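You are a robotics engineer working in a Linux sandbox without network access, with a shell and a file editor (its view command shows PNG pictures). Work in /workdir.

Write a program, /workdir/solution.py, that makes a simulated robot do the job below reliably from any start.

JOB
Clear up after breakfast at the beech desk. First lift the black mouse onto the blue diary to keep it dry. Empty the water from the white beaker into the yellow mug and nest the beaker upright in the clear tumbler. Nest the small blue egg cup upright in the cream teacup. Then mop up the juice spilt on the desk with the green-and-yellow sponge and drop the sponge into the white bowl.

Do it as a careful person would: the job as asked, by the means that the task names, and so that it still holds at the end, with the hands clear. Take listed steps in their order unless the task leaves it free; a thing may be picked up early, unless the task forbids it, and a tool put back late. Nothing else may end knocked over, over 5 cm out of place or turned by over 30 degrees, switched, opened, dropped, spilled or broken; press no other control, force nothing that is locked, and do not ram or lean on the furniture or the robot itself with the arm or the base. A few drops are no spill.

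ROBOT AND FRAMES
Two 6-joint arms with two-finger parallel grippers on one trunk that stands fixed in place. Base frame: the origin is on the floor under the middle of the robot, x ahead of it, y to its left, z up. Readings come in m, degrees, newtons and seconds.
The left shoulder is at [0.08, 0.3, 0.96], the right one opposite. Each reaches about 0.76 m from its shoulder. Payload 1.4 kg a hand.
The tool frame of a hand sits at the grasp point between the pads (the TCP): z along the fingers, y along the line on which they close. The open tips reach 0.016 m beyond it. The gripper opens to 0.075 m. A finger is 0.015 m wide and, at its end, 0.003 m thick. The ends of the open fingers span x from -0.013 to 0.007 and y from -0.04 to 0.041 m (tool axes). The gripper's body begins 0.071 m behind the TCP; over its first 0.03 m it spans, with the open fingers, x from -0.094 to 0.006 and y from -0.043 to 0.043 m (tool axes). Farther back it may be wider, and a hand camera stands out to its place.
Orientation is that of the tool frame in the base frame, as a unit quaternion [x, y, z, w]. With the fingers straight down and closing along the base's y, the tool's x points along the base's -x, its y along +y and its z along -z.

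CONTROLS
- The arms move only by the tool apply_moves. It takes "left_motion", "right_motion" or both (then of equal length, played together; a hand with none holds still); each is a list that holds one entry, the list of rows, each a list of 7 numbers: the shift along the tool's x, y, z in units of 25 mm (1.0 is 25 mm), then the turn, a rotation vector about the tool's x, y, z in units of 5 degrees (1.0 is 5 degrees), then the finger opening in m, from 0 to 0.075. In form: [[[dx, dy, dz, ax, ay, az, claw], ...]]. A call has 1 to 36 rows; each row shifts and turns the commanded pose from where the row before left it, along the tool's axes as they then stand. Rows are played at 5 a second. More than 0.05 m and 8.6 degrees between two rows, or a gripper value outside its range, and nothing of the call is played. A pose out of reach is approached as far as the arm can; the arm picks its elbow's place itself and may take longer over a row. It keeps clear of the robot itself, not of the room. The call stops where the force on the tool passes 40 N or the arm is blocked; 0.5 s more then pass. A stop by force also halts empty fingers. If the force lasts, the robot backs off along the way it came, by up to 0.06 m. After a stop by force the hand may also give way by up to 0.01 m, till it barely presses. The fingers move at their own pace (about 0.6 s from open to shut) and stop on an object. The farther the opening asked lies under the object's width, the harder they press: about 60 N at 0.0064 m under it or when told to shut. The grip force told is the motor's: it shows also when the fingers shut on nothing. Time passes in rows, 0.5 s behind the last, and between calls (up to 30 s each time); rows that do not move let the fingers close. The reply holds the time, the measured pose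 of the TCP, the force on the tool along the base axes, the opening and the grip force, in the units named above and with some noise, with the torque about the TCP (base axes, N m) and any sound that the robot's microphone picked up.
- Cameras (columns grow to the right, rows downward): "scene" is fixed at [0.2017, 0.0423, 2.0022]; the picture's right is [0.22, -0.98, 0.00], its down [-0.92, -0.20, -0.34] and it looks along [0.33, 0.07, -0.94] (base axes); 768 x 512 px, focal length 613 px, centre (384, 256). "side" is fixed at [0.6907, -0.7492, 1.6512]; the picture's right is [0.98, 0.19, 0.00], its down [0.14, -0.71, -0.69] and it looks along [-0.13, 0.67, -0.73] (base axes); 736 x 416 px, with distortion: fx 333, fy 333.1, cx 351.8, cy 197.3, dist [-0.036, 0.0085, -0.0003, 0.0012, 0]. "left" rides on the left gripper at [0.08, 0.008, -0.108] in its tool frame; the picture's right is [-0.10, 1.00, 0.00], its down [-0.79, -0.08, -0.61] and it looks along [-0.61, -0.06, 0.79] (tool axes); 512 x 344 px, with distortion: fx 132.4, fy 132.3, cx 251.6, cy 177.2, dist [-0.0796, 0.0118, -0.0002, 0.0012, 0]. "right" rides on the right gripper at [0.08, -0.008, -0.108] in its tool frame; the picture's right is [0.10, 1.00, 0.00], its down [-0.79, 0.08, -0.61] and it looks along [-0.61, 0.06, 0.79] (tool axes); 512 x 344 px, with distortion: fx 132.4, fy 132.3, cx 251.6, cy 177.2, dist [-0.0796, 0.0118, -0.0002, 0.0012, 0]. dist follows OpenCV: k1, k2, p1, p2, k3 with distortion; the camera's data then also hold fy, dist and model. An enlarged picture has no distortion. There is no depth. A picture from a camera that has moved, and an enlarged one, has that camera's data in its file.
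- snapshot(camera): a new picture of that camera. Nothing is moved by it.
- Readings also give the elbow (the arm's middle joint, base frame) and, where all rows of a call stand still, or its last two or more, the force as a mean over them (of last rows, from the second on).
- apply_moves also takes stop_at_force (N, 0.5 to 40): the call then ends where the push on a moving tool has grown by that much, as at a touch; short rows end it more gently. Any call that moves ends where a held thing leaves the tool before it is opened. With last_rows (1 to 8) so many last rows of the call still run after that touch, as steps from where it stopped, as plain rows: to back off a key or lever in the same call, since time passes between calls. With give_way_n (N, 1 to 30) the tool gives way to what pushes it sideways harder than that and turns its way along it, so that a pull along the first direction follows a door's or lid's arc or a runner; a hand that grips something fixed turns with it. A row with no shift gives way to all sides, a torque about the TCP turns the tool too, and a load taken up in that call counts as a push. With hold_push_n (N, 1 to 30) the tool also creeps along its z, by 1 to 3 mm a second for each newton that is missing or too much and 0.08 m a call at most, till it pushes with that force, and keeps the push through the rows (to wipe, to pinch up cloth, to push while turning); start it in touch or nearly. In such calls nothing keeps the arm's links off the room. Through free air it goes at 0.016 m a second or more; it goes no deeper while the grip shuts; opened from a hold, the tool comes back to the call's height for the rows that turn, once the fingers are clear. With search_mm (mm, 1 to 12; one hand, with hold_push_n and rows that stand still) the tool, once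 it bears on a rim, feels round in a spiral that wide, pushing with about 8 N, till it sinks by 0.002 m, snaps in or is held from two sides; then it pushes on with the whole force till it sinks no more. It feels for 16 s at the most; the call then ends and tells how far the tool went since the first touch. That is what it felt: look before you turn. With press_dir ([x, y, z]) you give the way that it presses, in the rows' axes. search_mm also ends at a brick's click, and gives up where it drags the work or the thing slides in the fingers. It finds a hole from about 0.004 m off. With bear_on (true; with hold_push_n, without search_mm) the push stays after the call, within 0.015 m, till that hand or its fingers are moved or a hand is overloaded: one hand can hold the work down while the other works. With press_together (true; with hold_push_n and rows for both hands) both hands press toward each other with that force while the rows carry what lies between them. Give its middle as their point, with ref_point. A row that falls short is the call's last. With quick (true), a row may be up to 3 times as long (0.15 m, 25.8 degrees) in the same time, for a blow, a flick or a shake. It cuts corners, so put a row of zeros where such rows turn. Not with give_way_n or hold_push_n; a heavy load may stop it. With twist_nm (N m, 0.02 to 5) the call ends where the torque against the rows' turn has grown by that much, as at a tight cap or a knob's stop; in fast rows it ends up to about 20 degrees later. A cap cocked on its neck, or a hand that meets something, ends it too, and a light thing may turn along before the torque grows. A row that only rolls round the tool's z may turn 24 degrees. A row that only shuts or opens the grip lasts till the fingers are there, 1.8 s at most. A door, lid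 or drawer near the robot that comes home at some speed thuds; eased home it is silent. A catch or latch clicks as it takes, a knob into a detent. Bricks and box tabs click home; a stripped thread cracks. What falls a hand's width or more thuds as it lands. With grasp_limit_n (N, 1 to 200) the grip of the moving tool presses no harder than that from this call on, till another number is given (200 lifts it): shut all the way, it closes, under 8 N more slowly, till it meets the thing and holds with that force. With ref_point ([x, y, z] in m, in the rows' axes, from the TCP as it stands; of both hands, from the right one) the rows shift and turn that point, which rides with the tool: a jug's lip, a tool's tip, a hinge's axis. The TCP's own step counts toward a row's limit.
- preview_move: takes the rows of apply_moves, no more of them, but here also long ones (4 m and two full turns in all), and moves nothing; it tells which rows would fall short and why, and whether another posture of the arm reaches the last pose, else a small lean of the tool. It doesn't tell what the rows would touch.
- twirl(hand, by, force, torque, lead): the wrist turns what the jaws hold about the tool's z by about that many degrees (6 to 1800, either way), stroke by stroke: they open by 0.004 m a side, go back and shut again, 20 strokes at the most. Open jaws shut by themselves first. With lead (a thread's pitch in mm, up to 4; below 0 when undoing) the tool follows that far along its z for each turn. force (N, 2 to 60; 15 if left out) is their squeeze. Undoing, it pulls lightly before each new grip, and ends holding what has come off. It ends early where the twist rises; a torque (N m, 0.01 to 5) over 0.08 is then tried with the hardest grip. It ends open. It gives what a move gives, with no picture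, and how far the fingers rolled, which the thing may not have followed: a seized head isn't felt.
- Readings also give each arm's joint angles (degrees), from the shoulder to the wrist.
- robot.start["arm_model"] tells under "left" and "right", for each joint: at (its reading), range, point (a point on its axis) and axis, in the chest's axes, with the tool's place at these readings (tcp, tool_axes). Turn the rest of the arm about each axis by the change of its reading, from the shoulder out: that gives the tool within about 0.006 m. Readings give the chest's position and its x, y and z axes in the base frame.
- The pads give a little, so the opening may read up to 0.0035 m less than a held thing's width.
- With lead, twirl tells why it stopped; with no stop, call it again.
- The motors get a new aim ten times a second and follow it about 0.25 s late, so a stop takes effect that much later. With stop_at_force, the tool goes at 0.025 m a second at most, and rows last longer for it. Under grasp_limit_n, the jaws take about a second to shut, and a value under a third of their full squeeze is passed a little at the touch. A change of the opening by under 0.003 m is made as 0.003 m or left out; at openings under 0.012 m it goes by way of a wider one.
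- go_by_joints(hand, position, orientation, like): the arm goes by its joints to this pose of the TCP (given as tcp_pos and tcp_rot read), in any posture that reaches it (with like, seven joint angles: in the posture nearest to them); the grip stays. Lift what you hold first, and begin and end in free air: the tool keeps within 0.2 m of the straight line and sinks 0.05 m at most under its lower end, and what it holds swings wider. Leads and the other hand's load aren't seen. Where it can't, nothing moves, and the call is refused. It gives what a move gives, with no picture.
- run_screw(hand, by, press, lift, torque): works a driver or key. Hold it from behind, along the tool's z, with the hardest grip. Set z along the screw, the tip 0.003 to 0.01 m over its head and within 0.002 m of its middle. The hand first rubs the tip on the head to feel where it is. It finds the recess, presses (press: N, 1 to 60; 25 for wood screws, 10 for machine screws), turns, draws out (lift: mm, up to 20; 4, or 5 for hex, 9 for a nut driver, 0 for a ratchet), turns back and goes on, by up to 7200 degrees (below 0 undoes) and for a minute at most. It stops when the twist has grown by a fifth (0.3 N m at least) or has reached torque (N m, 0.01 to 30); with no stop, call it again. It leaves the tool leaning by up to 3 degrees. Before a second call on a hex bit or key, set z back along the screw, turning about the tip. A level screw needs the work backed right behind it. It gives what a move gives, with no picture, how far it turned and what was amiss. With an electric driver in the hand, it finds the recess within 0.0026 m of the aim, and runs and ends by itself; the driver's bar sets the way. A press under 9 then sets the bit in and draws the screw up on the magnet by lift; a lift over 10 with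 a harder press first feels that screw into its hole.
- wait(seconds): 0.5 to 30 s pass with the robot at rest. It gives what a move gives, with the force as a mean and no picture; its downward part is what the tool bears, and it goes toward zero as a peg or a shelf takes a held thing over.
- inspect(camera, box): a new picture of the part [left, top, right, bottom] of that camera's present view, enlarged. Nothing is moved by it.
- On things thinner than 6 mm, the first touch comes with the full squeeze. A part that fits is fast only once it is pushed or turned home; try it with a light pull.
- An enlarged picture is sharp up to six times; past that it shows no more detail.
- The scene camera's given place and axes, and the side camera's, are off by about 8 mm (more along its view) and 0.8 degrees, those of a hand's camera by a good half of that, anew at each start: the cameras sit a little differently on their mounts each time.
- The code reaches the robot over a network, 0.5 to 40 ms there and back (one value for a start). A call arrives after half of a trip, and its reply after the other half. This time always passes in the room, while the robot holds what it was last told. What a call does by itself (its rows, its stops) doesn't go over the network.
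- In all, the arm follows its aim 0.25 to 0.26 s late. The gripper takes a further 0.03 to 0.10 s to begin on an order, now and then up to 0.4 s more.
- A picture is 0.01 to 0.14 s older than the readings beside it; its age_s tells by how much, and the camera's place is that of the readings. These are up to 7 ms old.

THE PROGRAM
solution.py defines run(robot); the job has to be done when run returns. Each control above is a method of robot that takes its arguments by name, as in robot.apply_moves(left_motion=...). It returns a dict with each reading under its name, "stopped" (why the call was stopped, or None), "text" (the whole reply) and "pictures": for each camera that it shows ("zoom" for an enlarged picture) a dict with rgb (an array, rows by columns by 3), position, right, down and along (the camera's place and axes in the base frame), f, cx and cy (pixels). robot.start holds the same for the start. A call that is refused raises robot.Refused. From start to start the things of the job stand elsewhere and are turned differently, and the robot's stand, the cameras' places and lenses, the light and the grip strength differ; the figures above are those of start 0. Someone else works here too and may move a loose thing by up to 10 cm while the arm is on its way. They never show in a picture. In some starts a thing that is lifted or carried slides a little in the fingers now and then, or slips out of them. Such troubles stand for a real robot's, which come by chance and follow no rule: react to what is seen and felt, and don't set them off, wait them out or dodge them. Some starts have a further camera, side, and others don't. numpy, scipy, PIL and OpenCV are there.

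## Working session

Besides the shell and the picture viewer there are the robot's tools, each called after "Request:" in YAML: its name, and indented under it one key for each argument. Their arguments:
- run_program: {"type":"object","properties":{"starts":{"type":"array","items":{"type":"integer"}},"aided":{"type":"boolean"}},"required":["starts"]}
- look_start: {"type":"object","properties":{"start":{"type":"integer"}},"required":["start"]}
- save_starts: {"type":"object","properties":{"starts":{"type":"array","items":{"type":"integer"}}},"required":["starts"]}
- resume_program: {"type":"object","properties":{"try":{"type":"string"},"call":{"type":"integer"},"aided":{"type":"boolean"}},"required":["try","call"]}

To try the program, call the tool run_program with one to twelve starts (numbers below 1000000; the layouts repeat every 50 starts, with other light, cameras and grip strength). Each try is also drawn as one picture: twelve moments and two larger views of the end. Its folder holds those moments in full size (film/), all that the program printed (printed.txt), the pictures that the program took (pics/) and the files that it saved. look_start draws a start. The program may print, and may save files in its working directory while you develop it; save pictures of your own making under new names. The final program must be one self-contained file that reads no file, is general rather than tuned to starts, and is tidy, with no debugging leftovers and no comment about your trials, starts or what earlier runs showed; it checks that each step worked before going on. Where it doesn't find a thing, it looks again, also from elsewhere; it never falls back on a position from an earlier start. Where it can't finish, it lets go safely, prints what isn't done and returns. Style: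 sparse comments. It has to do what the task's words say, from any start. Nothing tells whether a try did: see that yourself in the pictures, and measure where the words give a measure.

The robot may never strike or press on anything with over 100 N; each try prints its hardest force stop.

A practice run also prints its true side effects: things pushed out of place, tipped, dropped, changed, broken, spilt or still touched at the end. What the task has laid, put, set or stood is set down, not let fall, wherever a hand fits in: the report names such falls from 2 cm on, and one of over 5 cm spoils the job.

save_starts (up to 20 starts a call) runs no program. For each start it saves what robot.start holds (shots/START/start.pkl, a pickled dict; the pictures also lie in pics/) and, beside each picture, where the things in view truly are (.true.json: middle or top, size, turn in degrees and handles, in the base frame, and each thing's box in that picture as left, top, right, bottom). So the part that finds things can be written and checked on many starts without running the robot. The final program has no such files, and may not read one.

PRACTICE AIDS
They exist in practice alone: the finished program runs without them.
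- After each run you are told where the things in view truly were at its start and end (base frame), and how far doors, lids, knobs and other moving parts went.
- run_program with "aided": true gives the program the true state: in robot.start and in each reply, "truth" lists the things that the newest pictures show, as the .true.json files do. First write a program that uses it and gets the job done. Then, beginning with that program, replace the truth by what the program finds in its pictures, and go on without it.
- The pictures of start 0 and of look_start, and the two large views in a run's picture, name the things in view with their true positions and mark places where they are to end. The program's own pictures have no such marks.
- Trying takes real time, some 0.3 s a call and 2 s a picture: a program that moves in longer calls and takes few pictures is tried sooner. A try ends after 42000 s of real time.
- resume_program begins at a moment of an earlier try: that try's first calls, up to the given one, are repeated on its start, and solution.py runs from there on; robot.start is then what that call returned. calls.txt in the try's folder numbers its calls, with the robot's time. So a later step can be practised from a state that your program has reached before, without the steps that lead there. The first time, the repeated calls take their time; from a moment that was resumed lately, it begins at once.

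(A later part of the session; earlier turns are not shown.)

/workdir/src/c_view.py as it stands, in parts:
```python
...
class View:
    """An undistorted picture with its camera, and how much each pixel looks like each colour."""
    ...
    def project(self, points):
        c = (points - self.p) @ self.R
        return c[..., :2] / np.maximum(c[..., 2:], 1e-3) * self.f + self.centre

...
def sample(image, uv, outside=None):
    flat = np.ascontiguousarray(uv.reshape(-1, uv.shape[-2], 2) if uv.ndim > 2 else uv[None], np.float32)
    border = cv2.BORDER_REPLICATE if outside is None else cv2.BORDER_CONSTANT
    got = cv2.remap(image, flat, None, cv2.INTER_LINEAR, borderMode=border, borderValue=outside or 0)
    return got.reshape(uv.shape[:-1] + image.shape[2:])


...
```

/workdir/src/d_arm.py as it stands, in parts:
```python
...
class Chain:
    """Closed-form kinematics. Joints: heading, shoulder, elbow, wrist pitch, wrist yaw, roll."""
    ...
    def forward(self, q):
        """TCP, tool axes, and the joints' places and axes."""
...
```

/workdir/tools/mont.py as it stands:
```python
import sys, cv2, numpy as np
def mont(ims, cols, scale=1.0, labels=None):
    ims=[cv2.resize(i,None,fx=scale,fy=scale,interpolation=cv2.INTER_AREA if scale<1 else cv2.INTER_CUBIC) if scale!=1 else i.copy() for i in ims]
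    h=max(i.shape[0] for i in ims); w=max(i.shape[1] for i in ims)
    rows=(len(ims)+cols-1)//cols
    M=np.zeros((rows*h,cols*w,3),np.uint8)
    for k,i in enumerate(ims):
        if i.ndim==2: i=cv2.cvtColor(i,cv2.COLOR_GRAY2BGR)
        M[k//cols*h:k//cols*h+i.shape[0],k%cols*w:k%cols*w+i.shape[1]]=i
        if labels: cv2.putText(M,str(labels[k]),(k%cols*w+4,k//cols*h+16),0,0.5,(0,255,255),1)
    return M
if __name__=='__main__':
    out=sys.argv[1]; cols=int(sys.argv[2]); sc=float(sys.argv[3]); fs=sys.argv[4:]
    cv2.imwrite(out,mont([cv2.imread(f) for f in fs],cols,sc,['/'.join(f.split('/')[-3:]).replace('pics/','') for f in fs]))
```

```bash
cd /workdir; cat src/c_view.py src/d_arm.py lib/dev.py
```

```text
# ---------------------------------------------------------------- pictures

class View:
    """An undistorted picture with its camera, and how much each pixel looks like each colour."""

    def __init__(self, picture):
        self.rgb = cv2.GaussianBlur(picture["rgb"].astype(np.float32), (0, 0), 0.7)
        self.size = np.array(self.rgb.shape[1::-1])
        self.f = float(picture["f"])
        self.centre = np.array([picture["cx"], picture["cy"]], float) - 0.5
        self.p = np.array(picture["position"], float)
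        self.R = Rotation.from_matrix(np.array([picture[k] for k in ("right", "down", "along")]).T).as_matrix()
        self.hidden = np.zeros(self.rgb.shape[:2], np.float32)
        self.like = colours(self.rgb)

    def project(self, points):
        c = (points - self.p) @ self.R
        return c[..., :2] / np.maximum(c[..., 2:], 1e-3) * self.f + self.centre

    def depth(self, points):
        return (points - self.p) @ self.R[:, 2]

    def rays(self, uv):
        xy = (np.asarray(uv, float) - self.centre) / self.f
        return np.concatenate([xy, np.ones_like(xy[..., :1])], -1) @ self.R.T

    def on_plane(self, uv, z):
        rays = self.rays(uv)
        return self.p + rays * (z - self.p[2]) / rays[..., 2:]

    def within(self, uv, margin=0):
        return np.all((uv >= margin) & (uv <= self.size - 1 - margin), -1)

    def shift(self, by, rotation, pivot):
        self.p = pivot + rotation @ (self.p - pivot) + by
        self.R = rotation @ self.R


def sample(image, uv, outside=None):
    flat = np.ascontiguousarray(uv.reshape(-1, uv.shape[-2], 2) if uv.ndim > 2 else uv[None], np.float32)
    border = cv2.BORDER_REPLICATE if outside is None else cv2.BORDER_CONSTANT
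    got = cv2.remap(image, flat, None, cv2.INTER_LINEAR, borderMode=border, borderValue=outside or 0)
    return got.reshape(uv.shape[:-1] + image.shape[2:])


def colours(rgb):
    hue, sat, val = cv2.split(cv2.cvtColor(rgb / 255, cv2.COLOR_RGB2HSV))

    def band(low, high, soft):
        return ramp(hue, low - soft, low) * ramp(hue, high + soft, high)

    like = {
        "wood": band(22, 37, 5) * ramp(sat, 0.3, 0.42) * ramp(val, 0.1, 0.18),
        "yellow": band(45, 65, 5) * ramp(sat, 0.35, 0.55) * ramp(val, 0.08, 0.15),
        "blue": band(210, 245, 12) * ramp(sat, 0.25, 0.42) * ramp(val, 0.08, 0.16),
        "green": band(95, 170, 20) * ramp(sat, 0.22, 0.4) * ramp(val, 0.04, 0.09),
        "white": ramp(sat, 0.42, 0.28) * ramp(val, 0.14, 0.24),
    }
    like["foam"] = np.maximum(like["green"], like["yellow"])
    like["black"] = ramp(val, 0.36, 0.22) * np.maximum(ramp(sat, 0.5, 0.35), ramp(val, 0.16, 0.1))
    return {k: v.astype(np.float32) for k, v in like.items()}


def hull_of(view, points):
    points = points[view.depth(points) > 0.01]
    if len(points) < 6:
        return None
    uv = view.project(points)
    order = cv2.convexHull(uv.astype(np.float32), returnPoints=False)[:, 0]
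    return (points[order], uv[order]) if len(order) > 2 else None


def paint(view, mask, points):
    hull = hull_of(view, points)
    if hull:
        cv2.fillConvexPoly(mask, np.round(np.clip(hull[1], -8000, 8000) * 4).astype(np.int32), 1, shift=2)


def outline(view, thing, spacing=5.0):
    """Points on a thing's silhouette within the picture, with their outward normals there."""
    hulls = [h for h in (hull_of(view, piece) for piece in thing.pieces()) if h]
    points, normals = [np.zeros((0, 3))], [np.zeros((0, 2))]
    for k, (X, uv) in enumerate(hulls):
        side = np.roll(uv, -1, 0) - uv
        along = np.r_[0, np.cumsum(norm(side))]
        at = np.arange(0.5, along[-1], max(along[-1] / 600, spacing))
        i = np.searchsorted(along, at) - 1
        t = (at - along[i]) / (along[i + 1] - along[i])
        A, B = X[i], np.roll(X, -1, 0)[i]
        t = (t * view.depth(A) / (t * view.depth(A) + (1 - t) * view.depth(B)))[:, None]
        P = A * (1 - t) + B * t
        keep = view.within(view.project(P), 4) & (view.depth(P) > 0.03)
        if thing.name.startswith("finger"):
            keep &= P[:, 2] > -0.007
        if len(hulls) == 2:
            other = hulls[1 - k][1].astype(np.float32)
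            keep &= np.array([cv2.pointPolygonTest(other, tuple(u), True) < -3 for u in view.project(P).tolist()], bool)
            height = (P - thing.p) @ thing.R[:, 2]
            keep &= np.abs(height - 0.02) > 0.0095
        points.append(P[keep])
        normals.append(unit(side[i][keep][:, ::-1] * [1, -1]))
    return np.concatenate(points), np.concatenate(normals)


def clear_outlines(view, things, spacing=5.0):
    """The outlines without what nearer things or the robot hide."""
    mask = view.hidden.copy()
    found = {}
    for thing in sorted(things, key=lambda t: norm((t.p + t.top) / 2 - view.p)):
        P, n = outline(view, thing, spacing)
        if len(P):
            uv = view.project(P)
            free = sample(mask, np.stack([uv - 3 * n, uv + 4 * n])).max(0) < 0.5
            if free.sum() > 7:
                found[thing.name] = P[free], n[free]
        if thing.name != "tumbler":
            for piece in thing.pieces():
                paint(view, mask, piece)
    return found


def edge_offsets(view, uv, normals, colour, reach):
    """How far along each normal the thing's edge lies, and how plain it is."""
    step = max(1.0, reach / 16)
    s = np.arange(-np.ceil(reach / step) - 4, np.ceil(reach / step) + 5) * step
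    line = uv[:, None] + normals[:, None] * s[None, :, None]
    sideways = normals[:, None, ::-1] * [1, -1]
    rgb = sum(sample(view.rgb, line + sideways * k) for k in (-1.5, 0, 1.5)) / 3
    change = norm(rgb[:, 2:] - rgb[:, :-2]) / (0.25 * norm(rgb[:, 2:] + rgb[:, :-2]) + 40)
    like = sample(view.like[colour], line)
    inner = (like[:, :-8] + like[:, 1:-7] + like[:, 2:-6]) / 3
    outer = (like[:, 8:] + like[:, 7:-1] + like[:, 6:-2]) / 3
    middle = change[:, 3:-3]
    peak = (middle >= change[:, 2:-4]) & (middle >= change[:, 4:-2])
    plain = np.minimum(middle / 0.2, 1) * (0.25 + 0.75 * inner) * (1 - 0.6 * outer) * peak
    best = np.argmax(plain * np.exp(-0.7 * (s[4:-4] / reach) ** 2) * (1 + 0.2 * middle), 1)
    i = np.arange(len(uv))
    a, b, c = change[i, best + 2], change[i, best + 3], change[i, best + 4]
    fine = np.clip(0.5 * (a - c) / np.minimum(a - 2 * b + c, -1e-6), -0.5, 0.5)
    return s[best + 4] + fine * step, plain[i, best]


def slopes(view, points, normals):
    """Change of the picture place along the normal for a shift of each point."""
    c = (points - view.p) @ view.R
    g = np.c_[normals, -np.sum(normals * c[:, :2], 1) / c[:, 2]] * view.f / c[:, 2:]
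    return g @ view.R.T


def tumbler_lines(view, thing, spacing=5.0):
    """Points on the glass's dark rim, with their normals in the picture."""
    ring = level(np.arange(0, 360, 4.0))
    P = thing.top + ring * TUMBLER_RIM - UP * 0.0008
    uv = view.project(P)
    n = unit((view.project(P + np.cross(UP, ring) * 0.001) - uv)[:, ::-1] * [1, -1])
    keep = view.within(uv, 4) & (view.depth(P) > 0.03)
    if keep.any():
        keep &= sample(view.hidden, uv) < 0.5
    return P[keep], n[keep]


def line_offsets(view, uv, normals, width, reach):
    """How far along each normal a thin line lies, dark or glinting, and how plain it is."""
    half = int(np.clip(round(0.5 * width + 1.5), 2, 8))
    s = np.arange(-np.ceil(reach) - half - 1, np.ceil(reach) + half + 2)
    line = uv[:, None] + normals[:, None] * s[None, :, None]
    sideways = normals[:, None, ::-1] * [1, -1]
    rgb = sum(sample(view.rgb, line + sideways * k) for k in (-1.5, 0, 1.5)) / 3
    before, here, after = rgb[:, :-2 * half], rgb[:, half:-half], rgb[:, 2 * half:]
    ridge = np.sum((here - before) * (here - after), -1)
    ridge = np.sqrt(np.maximum(ridge, 0)) / (0.25 * norm(before + after) + 40)
    ridge = cv2.GaussianBlur(ridge, (5, 1), 0.3 * half)
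    peak = (ridge[:, 1:-1] >= ridge[:, :-2]) & (ridge[:, 1:-1] >= ridge[:, 2:])
    at = s[half + 1:-half - 1]
    best = np.argmax(ridge[:, 1:-1] * peak * np.exp(-0.7 * (at / reach) ** 2), 1)
    i = np.arange(len(uv))
    a, b, c = ridge[i, best], ridge[i, best + 1], ridge[i, best + 2]
    fine = np.clip(0.5 * (a - c) / np.minimum(a - 2 * b + c, -1e-6), -0.5, 0.5)
    return at[best] + fine, np.minimum(b / 0.2, 1) * peak[i, best]


def measure(view, things, reach):
    """For each thing in sight: outline points, their slopes, edge offsets and plainness."""
    found = {}
    for name, (P, n) in clear_outlines(view, things).items():
        if name != "tumbler":
            found[name] = (P, slopes(view, P, n), *edge_offsets(view, view.project(P), n, COLOUR[name], reach))
    for thing in things:
        if thing.name == "tumbler" and view.p[2] > thing.top[2] + 0.3 * norm((view.p - thing.p)[:2]):
            P, n = tumbler_lines(view, thing)
            if len(P) > 7:
                width = 0.0025 * view.f / view.depth(thing.top)
                found[thing.name] = (P, slopes(view, P, n), *line_offsets(view, view.project(P), n, width, reach))
    return found


def search(view, things, camera, pivot):
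    """The shift and turn of the view that best lays the things on their colours."""
    groups = []
    for name, (P, n) in clear_outlines(view, things).items():
        if COLOUR[name]:
            pick = np.linspace(0, len(P) - 1, min(len(P), 36)).astype(int)
            pixel = (n[pick] @ view.R[:, :2].T) * (view.depth(P[pick]) / view.f)[:, None]
            groups.append((COLOUR[name], P[pick], pixel, min(len(P) / 40, 1.0)))
    best = np.zeros(6)
    if not groups:
        return best
    random = np.random.default_rng(0)
    inverse, spread, middle = np.linalg.inv(camera), camera * 1.5, best
    for blur, count in ((7, 1500), (5, 700), (4, 500), (3, 400), (2, 400), (1.5, 300)):
        tries = np.r_[[best, np.zeros(6)], random.multivariate_normal(middle, spread, count)]
        rotations = turn(tries[:, 3:]) @ view.R
        places = pivot + turn(tries[:, 3:]) @ (view.p - pivot) + tries[:, :3]
        score = -0.012 * np.sum(tries @ inverse * tries, 1)
        maps = {c: cv2.GaussianBlur(view.like[c], (0, 0), blur) for c in {g[0] for g in groups}}
        for colour, P, pixel, weight in groups:
            c = (np.r_[P - pixel * (blur + 1), P + pixel * (blur + 1)] - places[:, None]) @ rotations
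            like = sample(maps[colour], c[..., :2] / np.maximum(c[..., 2:], 1e-3) * view.f + view.centre)
            score += weight * (like[:, :len(P)] - like[:, len(P):]).mean(1)
        elite = tries[np.argsort(-score)[:30]]
        best, middle = elite[0], elite[:10].mean(0)
        spread = np.cov(elite.T) + camera * 0.004
    return best


def fit(view, things, loose, camera=None, pivot=None, reaches=(9, 7, 5, 4, 3, 3), start=None):
    """Moves the view and the things till the outlines lie on the edges.

    loose gives, by name, how far a thing may shift and turn (six spreads); camera is the covariance of
    the view's shift and turn about pivot. Returns each thing's share of matched outline and the
    covariance that is left for the view.
    """
    free = [t for t in things if t.name in loose]
    size = 6 + 6 * len(free)
    prior = np.zeros((size, size))
    prior[:6, :6] = np.eye(6) * 1e12 if camera is None else np.linalg.inv(camera)
    for k, thing in enumerate(free):
        block = slice(6 + 6 * k, 12 + 6 * k)
        prior[block, block] = np.diag(1 / (np.array(loose[thing.name]) + 1e-6) ** 2)
    pivot = view.p.copy() if pivot is None else np.array(pivot)
    gone, normal, share = np.zeros(size), prior, {}
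    if start is not None:
        gone[:6] = start
        view.shift(start[:3], turn(start[3:]), pivot)
        pivot = pivot + start[:3]
    for reach in reaches:
        blocks = []
        for name, (P, g, offset, plain) in measure(view, things, reach).items():
            J = np.zeros((len(P), size))
            J[:, :6] = -np.c_[g, np.cross(P - pivot, g)]
            for k, thing in enumerate(free):
                if thing.name == name:
                    J[:, 6 + 6 * k:12 + 6 * k] = np.c_[g, np.cross(P - thing.p, g)]
            spread = np.hypot(0.7, 0.0005 * norm(g))
            blocks.append((name, J, offset, plain, spread))
        step, share = np.zeros(size), {}
        for soften in (1.0, 0.6, 0.4, 0.3):
            normal, pull = prior.copy(), -prior @ gone
            for name, J, offset, plain, spread in blocks:
                miss = offset - J @ step
                trust = plain / (1 + (miss / np.maximum(soften * reach * 0.6, 1.3 * spread)) ** 2) ** 2
                w = trust * min(1, 25 / len(J)) / np.maximum(spread, 0.15 * reach) ** 2
                normal += J.T @ (J * w[:, None])
                pull += J.T @ (w * offset)
                share[name] = (float(np.mean((np.abs(miss) < 2 * spread) & (plain > 0.2))), len(J))
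            step = np.linalg.solve(normal, pull)
        gone += step
        view.shift(step[:3], turn(step[3:6]), pivot)
        pivot = pivot + step[:3]
        for k, thing in enumerate(free):
            thing.p = thing.p + step[6 + 6 * k:9 + 6 * k]
            thing.R = turn(step[9 + 6 * k:12 + 6 * k]) @ thing.R
    return share, np.linalg.inv(normal)[:6, :6]


# ---------------------------------------------------------------- the arm's geometry

DOWN = np.diag([-1.0, 1.0, -1.0])
OPEN = 0.075


def tool(heading, pitch, bank=0.0):
    """Tool axes: fingers leaning by pitch toward heading, the closing line tilted by bank."""
    heading, pitch, bank = np.broadcast_arrays(heading, pitch, bank)
    return about(2, heading) @ about(0, bank) @ about(1, -pitch) @ DOWN


class Chain:
    """Closed-form kinematics. Joints: heading, shoulder, elbow, wrist pitch, wrist yaw, roll."""

    def __init__(self, start, hand):
        model = start["arm_model"][hand]
        point = np.array(model["point"]) + start["chest position"]
        axis = unit(model["axis"])
        R = Rotation.from_matrix(np.array(model["tool_axes"]).T).as_matrix()
        tcp = np.array(model["tcp"]) + start["chest position"]
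        wrist = point[6] + axis[6] * ((point[5] - point[6]) @ axis[6])
        self.base = point[0] * [1, 1, 0]
        self.wrist = R.T @ (wrist - tcp)
        flat = about(2, -bearing(wrist - self.base))
        shoulder, elbow, hinge, wrist = ((np.array([point[1], point[3], point[4], wrist]) - self.base) @ flat.T)[:, ::2]
        self.shoulder = shoulder
        self.upper, self.fore, self.neck = norm(elbow - shoulder), norm(hinge - elbow), norm(wrist - hinge)
        z = flat @ R[:, 2]
        now = np.cumsum(np.array(model["at"])[[1, 3, 4]])
        self.zero = now + [bearing(elbow - shoulder), bearing(hinge - elbow), bearing([-z[2], z[0]])]
        limits = np.array(model["range"], float)[[0, 1, 3, 4, 5, 6]]
        limits[0] = -80, 80
        limits[4] -= limits[4].mean()
        self.low, self.high = limits.T

    def forward(self, q):
        """TCP, tool axes, and the joints' places and axes."""
        q = np.asarray(q, float)
        angle = np.radians(self.zero - np.cumsum(q[..., 1:4], -1))[..., None]
        out = level(q[..., 0])
        side = np.cross(UP, out)
        shoulder = self.base + out * self.shoulder[0] + UP * self.shoulder[1]
        elbow = shoulder + self.upper * (out * np.cos(angle[..., 0, :]) + UP * np.sin(angle[..., 0, :]))
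        hinge = elbow + self.fore * (out * np.cos(angle[..., 1, :]) + UP * np.sin(angle[..., 1, :]))
        neck = out * np.sin(angle[..., 2, :]) - UP * np.cos(angle[..., 2, :])
        wrist = hinge + self.neck * neck
        R = (about(2, q[..., 0]) @ about(1, -np.degrees(angle[..., 2, 0])) @ about(0, q[..., 4])
             @ DOWN @ about(2, q[..., 5]))
        places = np.stack([self.base + 0 * out, shoulder, elbow, hinge, wrist, wrist], -2)
        axes = np.stack([UP + 0 * out, side, side, side, np.cross(neck, side), R[..., 2]], -2)
        return wrist - R @ self.wrist, R, places, axes

    def inverse(self, p, R):
        """Joints for a pose, and how many degrees they keep from their ends (below zero: out of reach)."""
        wrist = p + R @ self.wrist - self.base
        heading = np.degrees(np.arctan2(wrist[..., 1], wrist[..., 0]))
        local = about(2, -heading) @ R
        pitch = np.arctan2(local[..., 0, 2], -local[..., 2, 2])
        yaw = np.degrees(np.arcsin(np.clip(local[..., 1, 2], -1, 1)))
        roll = np.degrees(np.arctan2(local[..., 1, 0], local[..., 1, 1]))
        x = norm(wrist[..., :2]) - self.neck * np.sin(pitch) - self.shoulder[0]
        z = wrist[..., 2] + self.neck * np.cos(pitch) - self.shoulder[1]
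        span = np.hypot(x, z)
        bend = np.arccos(np.clip((span ** 2 - self.upper ** 2 - self.fore ** 2) / (2 * self.upper * self.fore), -1, 1))
        upper = np.arctan2(z, x) + np.arctan2(self.fore * np.sin(bend), self.upper + self.fore * np.cos(bend))
        sums = self.zero - np.degrees(np.stack([upper, upper - bend, pitch], -1))
        q = np.concatenate([heading[..., None], np.diff(sums, axis=-1, prepend=0), yaw[..., None], roll[..., None]], -1)
        spare = np.minimum(q - self.low, self.high - q).min(-1)
        return q, np.minimum(spare, (self.upper + self.fore - 0.004 - span) * 500)


def hand_points(width, camera_side):
    """Balls (x, y, z, radius) that fill the hand, in tool axes; the fingers' ends come first."""
    tips, rest = [], []
    for side in (-1, 1):
        for z, far, thick in ((0.0145, -0.008, 0.003), (0.008, -0.015, 0.004), (0.0, -0.022, 0.005),
                              (-0.01, -0.029, 0.008), (-0.022, -0.038, 0.012), (-0.034, -0.05, 0.018),
                              (-0.046, -0.066, 0.024)):
            r = thick / 2
            count = 3 if z > -0.03 else 4
            (tips if z > -0.015 else rest).extend(
                [x, side * (width / 2 + r), z, r] for x in np.linspace(0.006 - r, far + r, count))
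        rest += [[x, side * (width / 2 + y), -0.062, 0.01] for x in np.linspace(-0.085, -0.003, 6) for y in (0.008, 0.022)]
    rest += [[x, y, -0.086, 0.015] for x in np.linspace(-0.08, -0.008, 4) for y in (-0.029, 0, 0.029)]
    rest += [[-0.044, 0, z, 0.031] for z in (-0.115, -0.14, -0.165, -0.19)] + [[-0.083, 0, -0.113, 0.022]]
    rest += [[x, camera_side * 0.008 * (x + 0.044) / 0.13, -0.12, 0.008] for x in np.linspace(-0.005, 0.07, 6)]
    rest += [[0.087, camera_side * 0.009, -0.118, 0.018]]
    return np.array(tips + rest), len(tips)


def hand_blocks(width):
    """Convex blocks that cover what the hand hides from its own camera."""
    blocks = [np.array([[x, y, z] for x in (-0.094, 0.008) for y in (-0.07, 0.07) for z in (-0.056, -0.1)])]
    for side in (-1, 1):
        levels = ((0.017, -0.011, 0.004), (0.0, -0.025, 0.007), (-0.06, -0.09, 0.032))
        blocks.append(np.array([[x, side * (width / 2 + y), z] for z, far, thick in levels
                                for x in (far, 0.007) for y in (-0.001, thick)]))
    return blocks


def tool_view(picture, p, R):
    """A hand camera's picture with the camera's place in tool axes."""
    view = View(picture)
    view.p, view.R = R.T @ (view.p - p), R.T @ view.R
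    return view


def mount_error(view, width):
    """Where the hand camera sits against its given place, from the fingertips in its picture."""
    fingers = [Thing("finger" + sign, [0, float(sign + "0.5") * width, 0]) for sign in "-+"]
    given = view.p.copy()
    spread = np.diag(np.r_[[0.004] * 3, [0.004] * 3] ** 2)
    start = search(view, fingers, spread, np.zeros(3))
    share, _ = fit(view, fingers, {}, spread, np.zeros(3), start=start)
    return view.p - given, min(share.get(f.name, (0, 0))[0] for f in fingers)
import glob,sys,pickle,types
sys.path.insert(0,'/workdir/tools')
def source(): return ''.join(open(f).read() for f in sorted(glob.glob('/workdir/src/*.py')))
open('/tmp/built_%d.py'%__import__('os').getpid(),'w').write(source())
exec(compile(source(),'/tmp/built_%d.py'%__import__('os').getpid(),'exec'))
from mont import mont
np.set_printoptions(precision=3,suppress=True,linewidth=200)
TN={'computer mouse':'mouse','tape water cup':'beaker','cereal bowl':'bowl'}
def true_things(lst):
    out={}
    for t in lst:
        n=TN.get(t['name'],t['name'])
        if n not in PIECES: continue
        c=np.array(t['centre']); yaw=t.get('yaw',0)
        if n=='mouse': yaw+=90
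        if n in('mug','teacup'): c=c-level(float(yaw))*{'mug':0.019,'teacup':0.0128}[n]
        if n=='diary': yaw=yaw-2
        if n=='sponge':
            k=np.array(t['corners']); e=max([k[1]-k[0],k[2]-k[1]],key=lambda v:np.hypot(*v[:2])); yaw=bearing(e); c=k.mean(0)
        out[n]=Thing(n,[c[0],c[1],t['foot_top_z'][0] if 'foot_top_z' in t else DESK],about(2,yaw))
        if 'handles' in t: out[n].handle=bearing(np.array(t['handles'][0])-c)
    return out
def start_truth(s):
    import json
    out={}
    for c in ['right','left','side','scene']:
        try: out.update(true_things(json.load(open(f'/workdir/shots/{s}/pics/000_{c}.true.json'))['things']))
        except FileNotFoundError: pass
    return out
def draw(view,things,scale=1,img=None,col=(255,0,255)):
    if img is None: img=cv2.resize(np.clip(view.rgb*1.2,0,255).astype(np.uint8)[...,::-1],None,fx=scale,fy=scale,interpolation=cv2.INTER_CUBIC)
    for t in things:
        P,n=outline(view,t)
        for u in view.project(P):
            if view.within(u): cv2.circle(img,tuple(np.round(((u+.5)*scale-.5)*4).astype(int)),3,col,-1,shift=2)
    return img
```

```bash
cd /workdir; cat /tmp/v.py; cat solution.py; cat lib/kin.py; cat shots/0/pics/000_scene.true.json | head -c 3000
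```

```text
import sys; sys.path.insert(0,'lib'); from dev import *
import time
def pose(r,h): return np.array(r[h+'_tcp_pos']),Rotation.from_quat(r[h+'_tcp_rot']).as_matrix()
out=[];ims=[]
for s in (1,3,6,9,12,17,23):
    log,st=pickle.load(open(f'runs/007_start{s}/log.pkl','rb'))
    for h in ('left','right'):
        C=Chain(st,h)
        for e in log:
            if e.get('hand')!=h: continue
            p,R=pose(e['r'],h); q,sp=C.inverse(p,R); pp,RR,_,_=C.forward(q)
            assert norm(pp-p)<1e-6 and np.abs(RR-R).max()<1e-6,(pp,p,RR,R)
            if s==1 and e['tag'] in('p4',): print(q,e['r'][h+'_joint angles'],C.wrist,C.upper,C.fore,C.neck)
            v=tool_view(e['pic'],p,R); vp,vR=v.p.copy(),v.R.copy()
            if e['tag']=='fingers':
                d,sh=mount_error(v,e['r'][h+'_width']); mp,mR=v.p.copy(),v.R.copy(); print(s,h,d*1000,np.degrees(turn_of(v.R@vR.T)),'%.2f'%sh); continue
            v.p,v.R=mp,mR
            for b in hand_blocks(0.075): paint(v,v.hidden,b)
            v.p,v.R=p+R@mp,R@mR; R0=v.R.copy(); T=start_truth(s); t0=time.time()
            cam=np.diag(np.r_[[0.009]*3,[0.045]*3]**2)
            loose={n:[5e-4,5e-4,0,0,0,0.01] for n in T}; loose['sponge']=[1e-3,1e-3,0,0,0,0.02]
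            d=search(v,list(T.values()),cam,p); sh,cov=fit(v,list(T.values()),loose,cam,p,start=d)
            E=v.R@R0.T; err=np.r_[v.p-E@R@mp-p,turn_of(E)]; out.append((s,h,e['tag'],q,err,cov,sh,C))
            good=sum(a*n for a,n in sh.values())/sum(n for a,n in sh.values())
            if s in(6,17) : print('   ',e['tag'],np.round(err[:3]*1000,1),np.round(np.degrees(err[3:]),1),'sd',np.round(np.sqrt(np.diag(cov))*([1000]*3+[57]*3),1),'%.2f %.2fs'%(good,time.time()-t0))
            if good<0.6: ims.append(draw(v,T.values())); print('BAD',s,h,e['tag'],good)
pickle.dump([o[:7] for o in out],open('/tmp/errs.pkl','wb'))
if ims: cv2.imwrite('view/a.png',mont(ims[:9],3))
import sys; sys.path.insert(0,'/workdir/lib')
import numpy as np, time, os, pickle, cv2
from kin import *
def proj(p,X):
    d=np.array(X)-p['position']; z=d@p['along']; return np.stack([d@p['right'],d@p['down']],-1)/z[...,None]*p['f']+[p['cx'],p['cy']]
def run(robot):
    t0=time.time()
    T={t['name']:np.array(t['centre']) for t in robot.start['truth']}
    L=Hand(robot,'left'); Rr=Hand(robot,'right'); log=[]
    def both(pl,Rl,pr,R2):
        a=L.rows([(pl,Rl)]); b=Rr.rows([(pr,R2)]); n=max(len(a),len(b)); z=[0.]*6+[0.075]
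        L.r=Rr.r=robot.apply_moves(left_motion=[a+[z]*(n-len(a))],right_motion=[b+[z]*(n-len(b))])
    def keep(r): return {k:v for k,v in r.items() if k not in('truth','text')}
    def pic(H,tag,box=[60,0,450,262]):
        z=robot.inspect(camera=H.h,box=box); log.append(dict(tag=tag,hand=H.h,r=keep(H.r),pic=z['pictures']['zoom'],truth=z.get('truth')))
    def head(H,p): return np.degrees(np.arctan2(p[1]-(0.3 if H.h=='left' else -0.3),p[0]-0.06))
    both([0.3,0.3,0.96],tool(0,15),[0.3,-0.3,0.96],tool(0,15))
    z=robot.snapshot(camera='scene'); S=z['pictures']['scene']; log.append(dict(tag='scene',cam='scene',pic=S,r=keep(L.r),truth=z.get('truth')))
    for y in np.arange(-0.6,0.7,0.27):
        u=proj(S,[[x,y+d,0.8] for x in (0.46,0.78) for d in (0,0.27)]); lo=np.clip(u.min(0),0,[767,511]); hi=np.clip(u.max(0),0,[767,511])
        z=robot.inspect(camera='scene',box=[int(v) for v in (*lo,*hi)]); log.append(dict(tag='tile',cam='scene',pic=z['pictures']['zoom']))
    both([0.44,0.33,0.93],tool(0,5),[0.44,-0.33,0.93],tool(0,5))
    for H in (L,Rr): pic(H,'fingers',[165,130,345,250]); pic(H,'near')
    def aim(H,n,dz,pit,dh=0,roll=0):
        p=T[n]+[0,0,dz]; return p,tool(head(H,p)+dh,pit,roll)
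    plan=[(([0.53,0.22,1.0],tool(-10,30)),([0.53,-0.26,1.0],tool(5,30))),
          (aim(L,'tape water cup',0.11,62),aim(Rr,'computer mouse',0.12,50)),
          (aim(L,'tumbler',0.11,52),aim(Rr,'egg cup',0.1,45)),
          (aim(L,'sponge',0.14,62),aim(Rr,'teacup',0.11,52)),
          (([0.55,0.3,0.98],tool(0,30,80)),([0.57,-0.3,0.96],tool(0,30,-80))),
          (([0.55,0.15,1.0],tool(-15,60,-80)),([0.57,-0.3,0.96],tool(0,30,80)))]
    for k,(a,b) in enumerate(plan):
        both(*a,*b); pic(L,'p%d'%k); pic(Rr,'p%d'%k)
    pickle.dump((log,{k:v for k,v in robot.start.items() if k!='pictures'}),open('log.pkl','wb')); print(time.time()-t0)
import numpy as np
from scipy.spatial.transform import Rotation as Rot, Slerp
def rv(v): return Rot.from_rotvec(v).as_matrix()
def Rx(d): return rv([np.radians(d),0,0])
def Ry(d): return rv([0,np.radians(d),0])
def Rz(d): return rv([0,0,np.radians(d)])
def logR(R): return Rot.from_matrix(R).as_rotvec()
DOWN=np.diag([-1.,1,-1])
def tool(yaw=0,pitch=0,roll=0):
    "pitch>0: fingers lean forward along heading yaw"
    return Rz(yaw)@Ry(-pitch)@DOWN@Rz(roll)
class Arm:
    def __init__(s,start,hand):
        m=start['arm_model'][hand]; k=[0,1,3,4,5,6]; c=np.array(start['chest position'])
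        s.at=np.array(m['at'])[k]; s.rng=np.array(m['range'])[k]
        s.pt=np.array(m['point'])[k]+c; s.ax=np.array(m['axis'])[k]; s.ax/=np.linalg.norm(s.ax,axis=1)[:,None]
        s.p0=np.array(m['tcp'])+c; s.R0=Rot.from_matrix(np.array(m['tool_axes']).T).as_matrix()
    def fk(s,q,full=False):
        R=np.eye(3); t=np.zeros(3); P=[];A=[]
        for i in range(6):
            p=R@s.pt[i]+t; a=R@s.ax[i]; P.append(p);A.append(a)
            Q=rv(a*np.radians(q[i]-s.at[i])); R=Q@R; t=Q@(t-p)+p
        if full: return R@s.p0+t,R@s.R0,np.array(P),np.array(A)
        return R@s.p0+t,R@s.R0
    def ik(s,p,R,q0,n=40):
        q=np.array(q0,float)
        for _ in range(n):
            pp,RR,P,A=s.fk(q,True)
            e=np.r_[p-pp,0.2*logR(R@RR.T)]
            if np.linalg.norm(e)<1e-4: break
            J=np.r_[np.cross(A,pp-P).T,0.2*A.T]
            d=np.degrees(J.T@np.linalg.solve(J@J.T+1e-5*np.eye(6),e))
            d*=min(1,25/np.abs(d).max())
            q=np.clip(q+d,s.rng[:,0],s.rng[:,1])
        return q,np.linalg.norm(e)
class Hand:
    def __init__(s,robot,hand):
        s.robot=robot; s.h=hand; s.r=robot.start; s.w=s.r[hand+'_width']; 
        if 'arm_model' in robot.start: s.arm=Arm(robot.start,hand)
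    @property
    def p(s): return np.array(s.r[s.h+'_tcp_pos'])
    @property
    def R(s): return Rot.from_quat(s.r[s.h+'_tcp_rot']).as_matrix()
    @property
    def q(s): return np.array(s.r[s.h+'_joint angles'])[[0,1,3,4,5,6]]
    def rows(s,way,w=None,step=0.04,ang=8):
        if w is not None: s.w=w
        p,R=s.p,s.R; rows=[]
        for p1,R1 in way:
            p1=np.array(p1,float); v=logR(R.T@R1)
            n=max(1,int(np.ceil(max(np.linalg.norm(p1-p)/step,np.degrees(np.linalg.norm(v))/ang))))
            d=(p1-p)/n
            for i in range(n):
                rows.append([*(R.T@d/0.025),*(np.degrees(v)/n/5),s.w]); R=R@rv(v/n)
            p=p1
        return [[float(x) for x in r] for r in rows]
    def go(s,way,w=None,step=0.04,ang=8,**kw):
        rows=s.rows(way,w,step,ang)
        for i in range(0,len(rows),36):
            s.r=s.robot.apply_moves(**{s.h+'_motion':[rows[i:i+36]]},**kw)
            if s.r['stopped']: print('STOP',s.r['stopped']); break
        return s.r
{"time_s": 0.0, "things": [{"name": "computer mouse", "centre": [0.678, -0.3, 0.81], "size": [0.066, 0.112, 0.04], "yaw": 85.0, "tilt": 0, "foot_top_z": [0.79, 0.83], "box": [577, 249, 611, 300]}, {"name": "diary", "centre": [0.575, -0.437, 0.8], "size": [0.02, 0.1, 0.21], "yaw": 2.0, "tilt": 90, "foot_top_z": [0.79, 0.81], "box": [630, 283, 685, 394]}, {"name": "tape water cup", "centre": [0.577, 0.125, 0.835], "size": [0.064, 0.062, 0.09], "yaw": -91.0, "tilt": 0, "foot_top_z": [0.79, 0.88], "box": [363, 250, 397, 293]}, {"name": "mug", "centre": [0.588, -0.018, 0.837], "size": [0.116, 0.078, 0.095], "yaw": -29.0, "tilt": 0, "foot_top_z": [0.79, 0.885], "handles": [[0.634, -0.044, 0.845]], "box": [425, 258, 473, 313]}, {"name": "tumbler", "centre": [0.696, 0.198, 0.836], "size": [0.08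, 0.078, 0.092], "yaw": -40.0, "tilt": 0, "foot_top_z": [0.79, 0.882], "box": [337, 185, 377, 236]}, {"name": "egg cup", "centre": [0.543, -0.268, 0.821], "size": [0.05, 0.05, 0.062], "yaw": 97.0, "tilt": 0, "foot_top_z": [0.79, 0.852], "box": [558, 317, 590, 347]}, {"name": "teacup", "centre": [0.631, -0.166, 0.821], "size": [0.112, 0.086, 0.062], "yaw": -174.0, "tilt": 0, "foot_top_z": [0.79, 0.852], "handles": [[0.579, -0.172, 0.83]], "box": [507, 249, 553, 306]}, {"name": "sponge", "centre": [0.731, 0.357, 0.806], "corners": [[0.777, 0.328, 0.793], [0.74, 0.41, 0.793], [0.685, 0.386, 0.793], [0.722, 0.304, 0.807]], "top_z": 0.822, "box": [265, 169, 314, 208]}, {"name": "cereal bowl", "centre": [0.598, 0.549, 0.824], "size": [0.15, 0.148, 0.068], "yaw": -69.0, "tilt": 0, "foot_top_z": [0.79, 0.858], "box": [139, 184, 215, 253]}, {"name": "audio lead", "centre": [0.776, -0.351, 0.792], "corners": [[0.79, -0.441, 0.792], [0.775, -0.214, 0.792], [0.775, -0.214, 0.792], [0.779, -0.439, 0.792]], "top_z": 0.794, "box": [559, 222, 665, 250]}, {"name": "keyboard minus key", "centre": [0.801, -0.183, 0.82], "handles": [[0.801, -0.183, 0.825]], "moves": "slides", "axis": [0.0, -0.01, -1.0], "now": -0.0, "shut_open": [0.0, 0.002], "box": [537, 200, 555, 214]}, {"name": "keyboard plus key", "centre": [0.801, -0.143, 0.82], "handles": [[0.801, -0.143, 0.824]], "moves": "slides", "axis": [0.0, -0.01, -1.0], "now": -0.0, "shut_open": [0.0, 0.002], "box": [518, 196, 536, 210]}, {"name": "keyboard key y", "centre": [0.818, 0.166, 0.817], "handles": [[0.818, 0.166, 0.822]], "moves": "slides", "axis": [0.0, -0.01, -1.0], "now": -0.0, "shut_open": [0.0, 0.002], "box": [381, 163, 390, 173]}]}
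```

View /workdir/view/a.png

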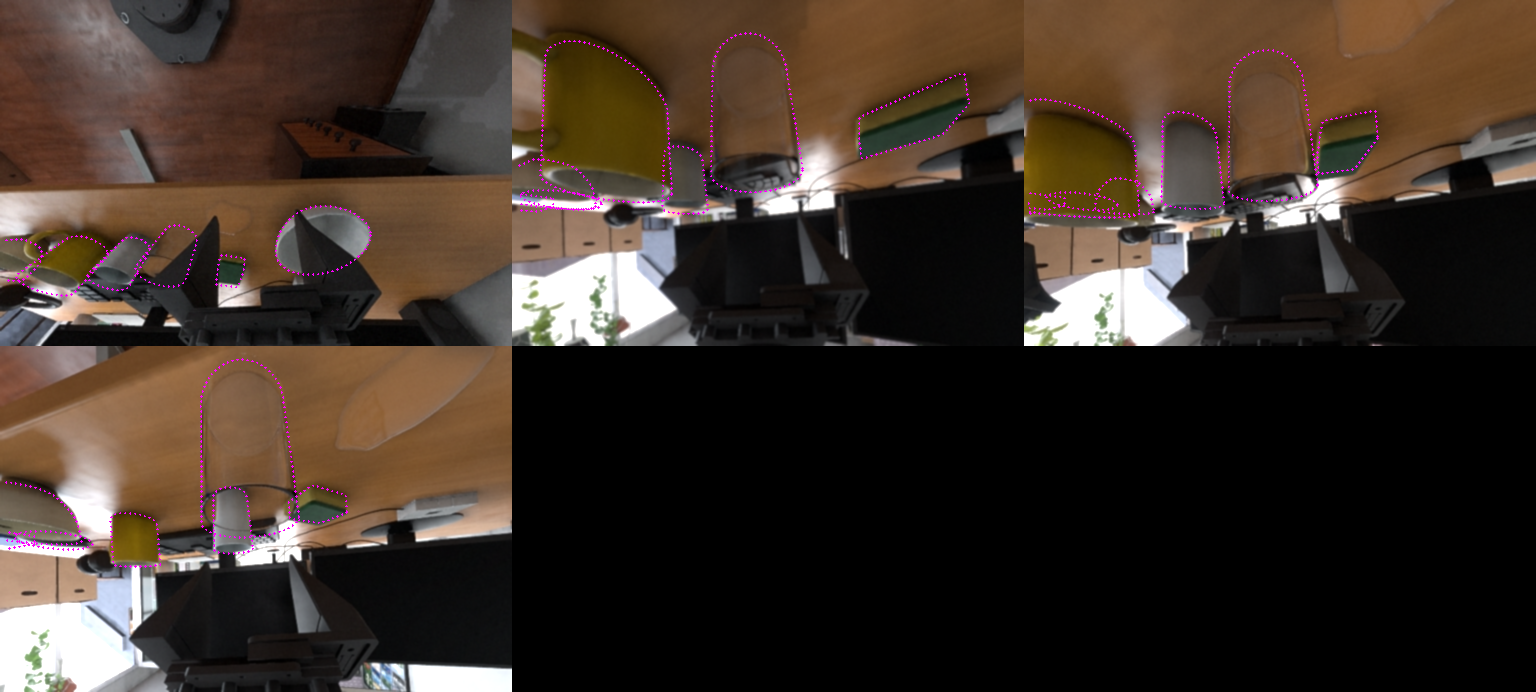

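View /workdir/start0/pics/000_scene.png

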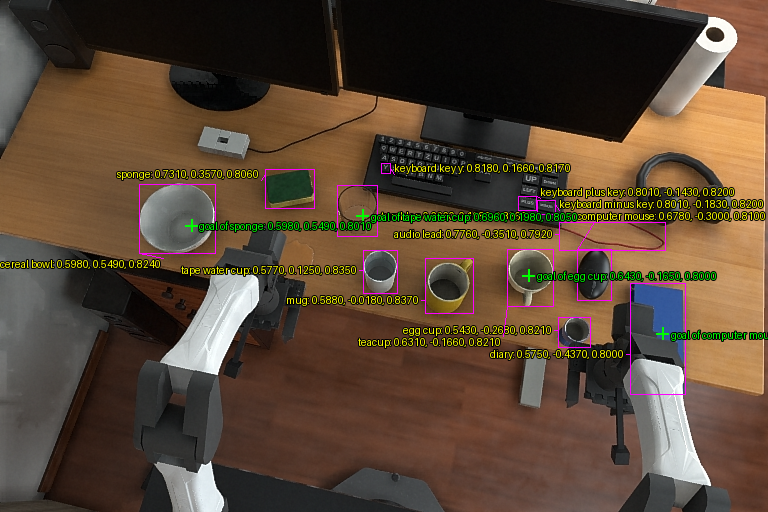

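```bash
cd /workdir; cat > /tmp/g.py <<'EOF'
import sys; sys.path.insert(0,'lib'); from dev import *
from scipy.optimize import minimize
E=pickle.load(open('/tmp/errs.pkl','rb'))
starts={s:pickle.load(open(f'runs/007_start{s}/log.pkl','rb'))[1] for s in (1,3,6,9,12,17,23)}
D={}
for s,h,tag,q,err,cov,sh in E:
    C=Chain(starts[s],h); p,R,pl,ax=C.forward(q)
    J=np.r_[np.cross(ax,p-pl).T,ax.T]*np.pi/180
    # gravity torque: masses at elbow, hinge, hand
    M=[(pl[2],0.9,2),(pl[3],0.6,3),(pl[4],0.35,4),(p+R@[-0.035,0,-0.11],0.8,6)]
    tau=np.array([sum(np.cross(c-pl[i],[0,0,-9.8*m])@ax[i] for c,m,k in M if i<k) for i in range(6)])
    D.setdefault((s,h),[]).append((q,J,R,tau,err,cov,tag))
def nll(x,show=False):
    off,loc,wh=np.exp(x[0:6]),np.exp(x[6:12]),np.exp(x[12:18]); tp,tr=np.exp(x[18:20]); g=x[20:25]; gs=np.exp(x[25]); infl=np.exp(x[26]); L=np.exp(x[27])
    tot=0;res=[]
    for key,rows in D.items():
        n=len(rows); q=np.array([r[0] for r in rows]); J=np.concatenate([r[1] for r in rows])
        G=np.concatenate([r[1]*(np.r_[0,g]*r[3]) for r in rows])
        T=np.concatenate([np.kron(np.eye(2),r[2]) for r in rows])
        k=np.exp(-0.5*((q[:,None]-q)**2).sum(-1)/L**2)
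        K=(J*off**2)@J.T+(J*loc**2)@J.T*np.kron(k,np.ones((6,6)))+(J*wh**2)@J.T*np.kron(np.eye(n),np.ones((6,6)))+(T*np.r_[[tp]*3,[tr]*3]**2)@T.T+gs**2*G@G.T
        for i,r in enumerate(rows): K[6*i:6*i+6,6*i:6*i+6]+=r[5]*infl**2
        y=np.concatenate([r[4] for r in rows])-G.sum(1)
        Ki=np.linalg.inv(K); a=Ki@y; tot+=0.5*y@a+0.5*np.linalg.slogdet(K)[1]
        if show:
            for i in range(n):
                b=slice(6*i,6*i+6); res.append(np.linalg.solve(Ki[b,b],a[b]))
    if show: res=np.array(res)*([1000]*3+[57.3]*3); print('loo rms',np.sqrt((res**2).mean(0)),'med',np.median(abs(res),0),'max',abs(res).max(0))
    return tot
x0=np.r_[np.log([.5,.5,.5,1,1,1]),np.log([.2]*6),np.log([.15]*6),np.log([.002,.01]),[.05,.05,.1,.1,.1],np.log(.3),0,np.log(40)]
r=minimize(nll,x0,method='L-BFGS-B',options=dict(maxiter=60)); x=r.x
print(r.fun); print('off',np.exp(x[:6]),'\nloc',np.exp(x[6:12]),'\nwhite',np.exp(x[12:18]),'\ntool',np.exp(x[18:20]),'g',x[20:25],'gs',np.exp(x[25]),'infl',np.exp(x[26]),'L',np.exp(x[27])); nll(x,True)
print('tau',np.array([r[3] for r in D[(1,'left')]]))
EOF
time python3 /tmp/g.py
```

```text
-2631.9105416088387
off [0.468 1.385 1.618 1.981 1.122 1.34 ] 
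loc [0.026 0.056 0.018 0.025 0.043 0.295] 
white [0.118 0.165 0.01  0.019 0.267 0.419] 
tool [0.001 0.005] g [ 0.047  0.035  0.126 -1.151  1.074] gs 1.2901327005597407 infl 2.616627552484704 L 155.19221248378568
loo rms [2.613 3.206 2.818 0.723 0.981 0.517] med [1.438 2.073 1.58  0.38  0.477 0.238] max [12.29   9.986 11.708  2.501  3.258  1.675]
tau [[ 0.     7.731  4.359  0.042 -0.003 -0.   ]
 [ 0.     8.129  4.843  0.555  0.002 -0.   ]
 [ 0.     7.763  5.099  1.113 -0.    -0.001]
 [ 0.     7.843  5.078  0.961 -0.002 -0.001]
 [ 0.    10.475  5.365  1.09  -0.    -0.001]
 [ 0.     7.904  4.92   0.601 -0.078 -0.034]
 [ 0.     6.513  5.129  1.082  0.05   0.06 ]]
real	0m10.969s
user	0m14.037s
sys	0m0.367s
```

```bash
cd /workdir; cat > /tmp/o.py <<'EOF'
import sys; sys.path.insert(0,'lib'); from dev import *
ims=[]
for s in (1,6,12,23):
    log,st=pickle.load(open(f'runs/007_start{s}/log.pkl','rb'))
    V=[View(e['pic']) for e in log if e['tag']=='tile']
    X=np.stack(np.meshgrid(np.arange(0.85,0.43,-0.0013),np.arange(0.72,-0.62,-0.0013),[DESK],indexing='ij'),-1)[:,:,0]
    img=np.zeros(X.shape,np.float32); best=np.full(X.shape[:2],0.)
    for v in V:
        uv=v.project(X); m=np.minimum(uv,v.size-1-uv).min(-1); u=m>best
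        img[u]=sample(v.rgb,uv)[u]; best=np.maximum(best,m)
    ims.append(img[...,::-1].astype(np.uint8))
cv2.imwrite('view/a.png',np.concatenate(ims))
EOF
python3 /tmp/o.py
```

```text
(no output)
```

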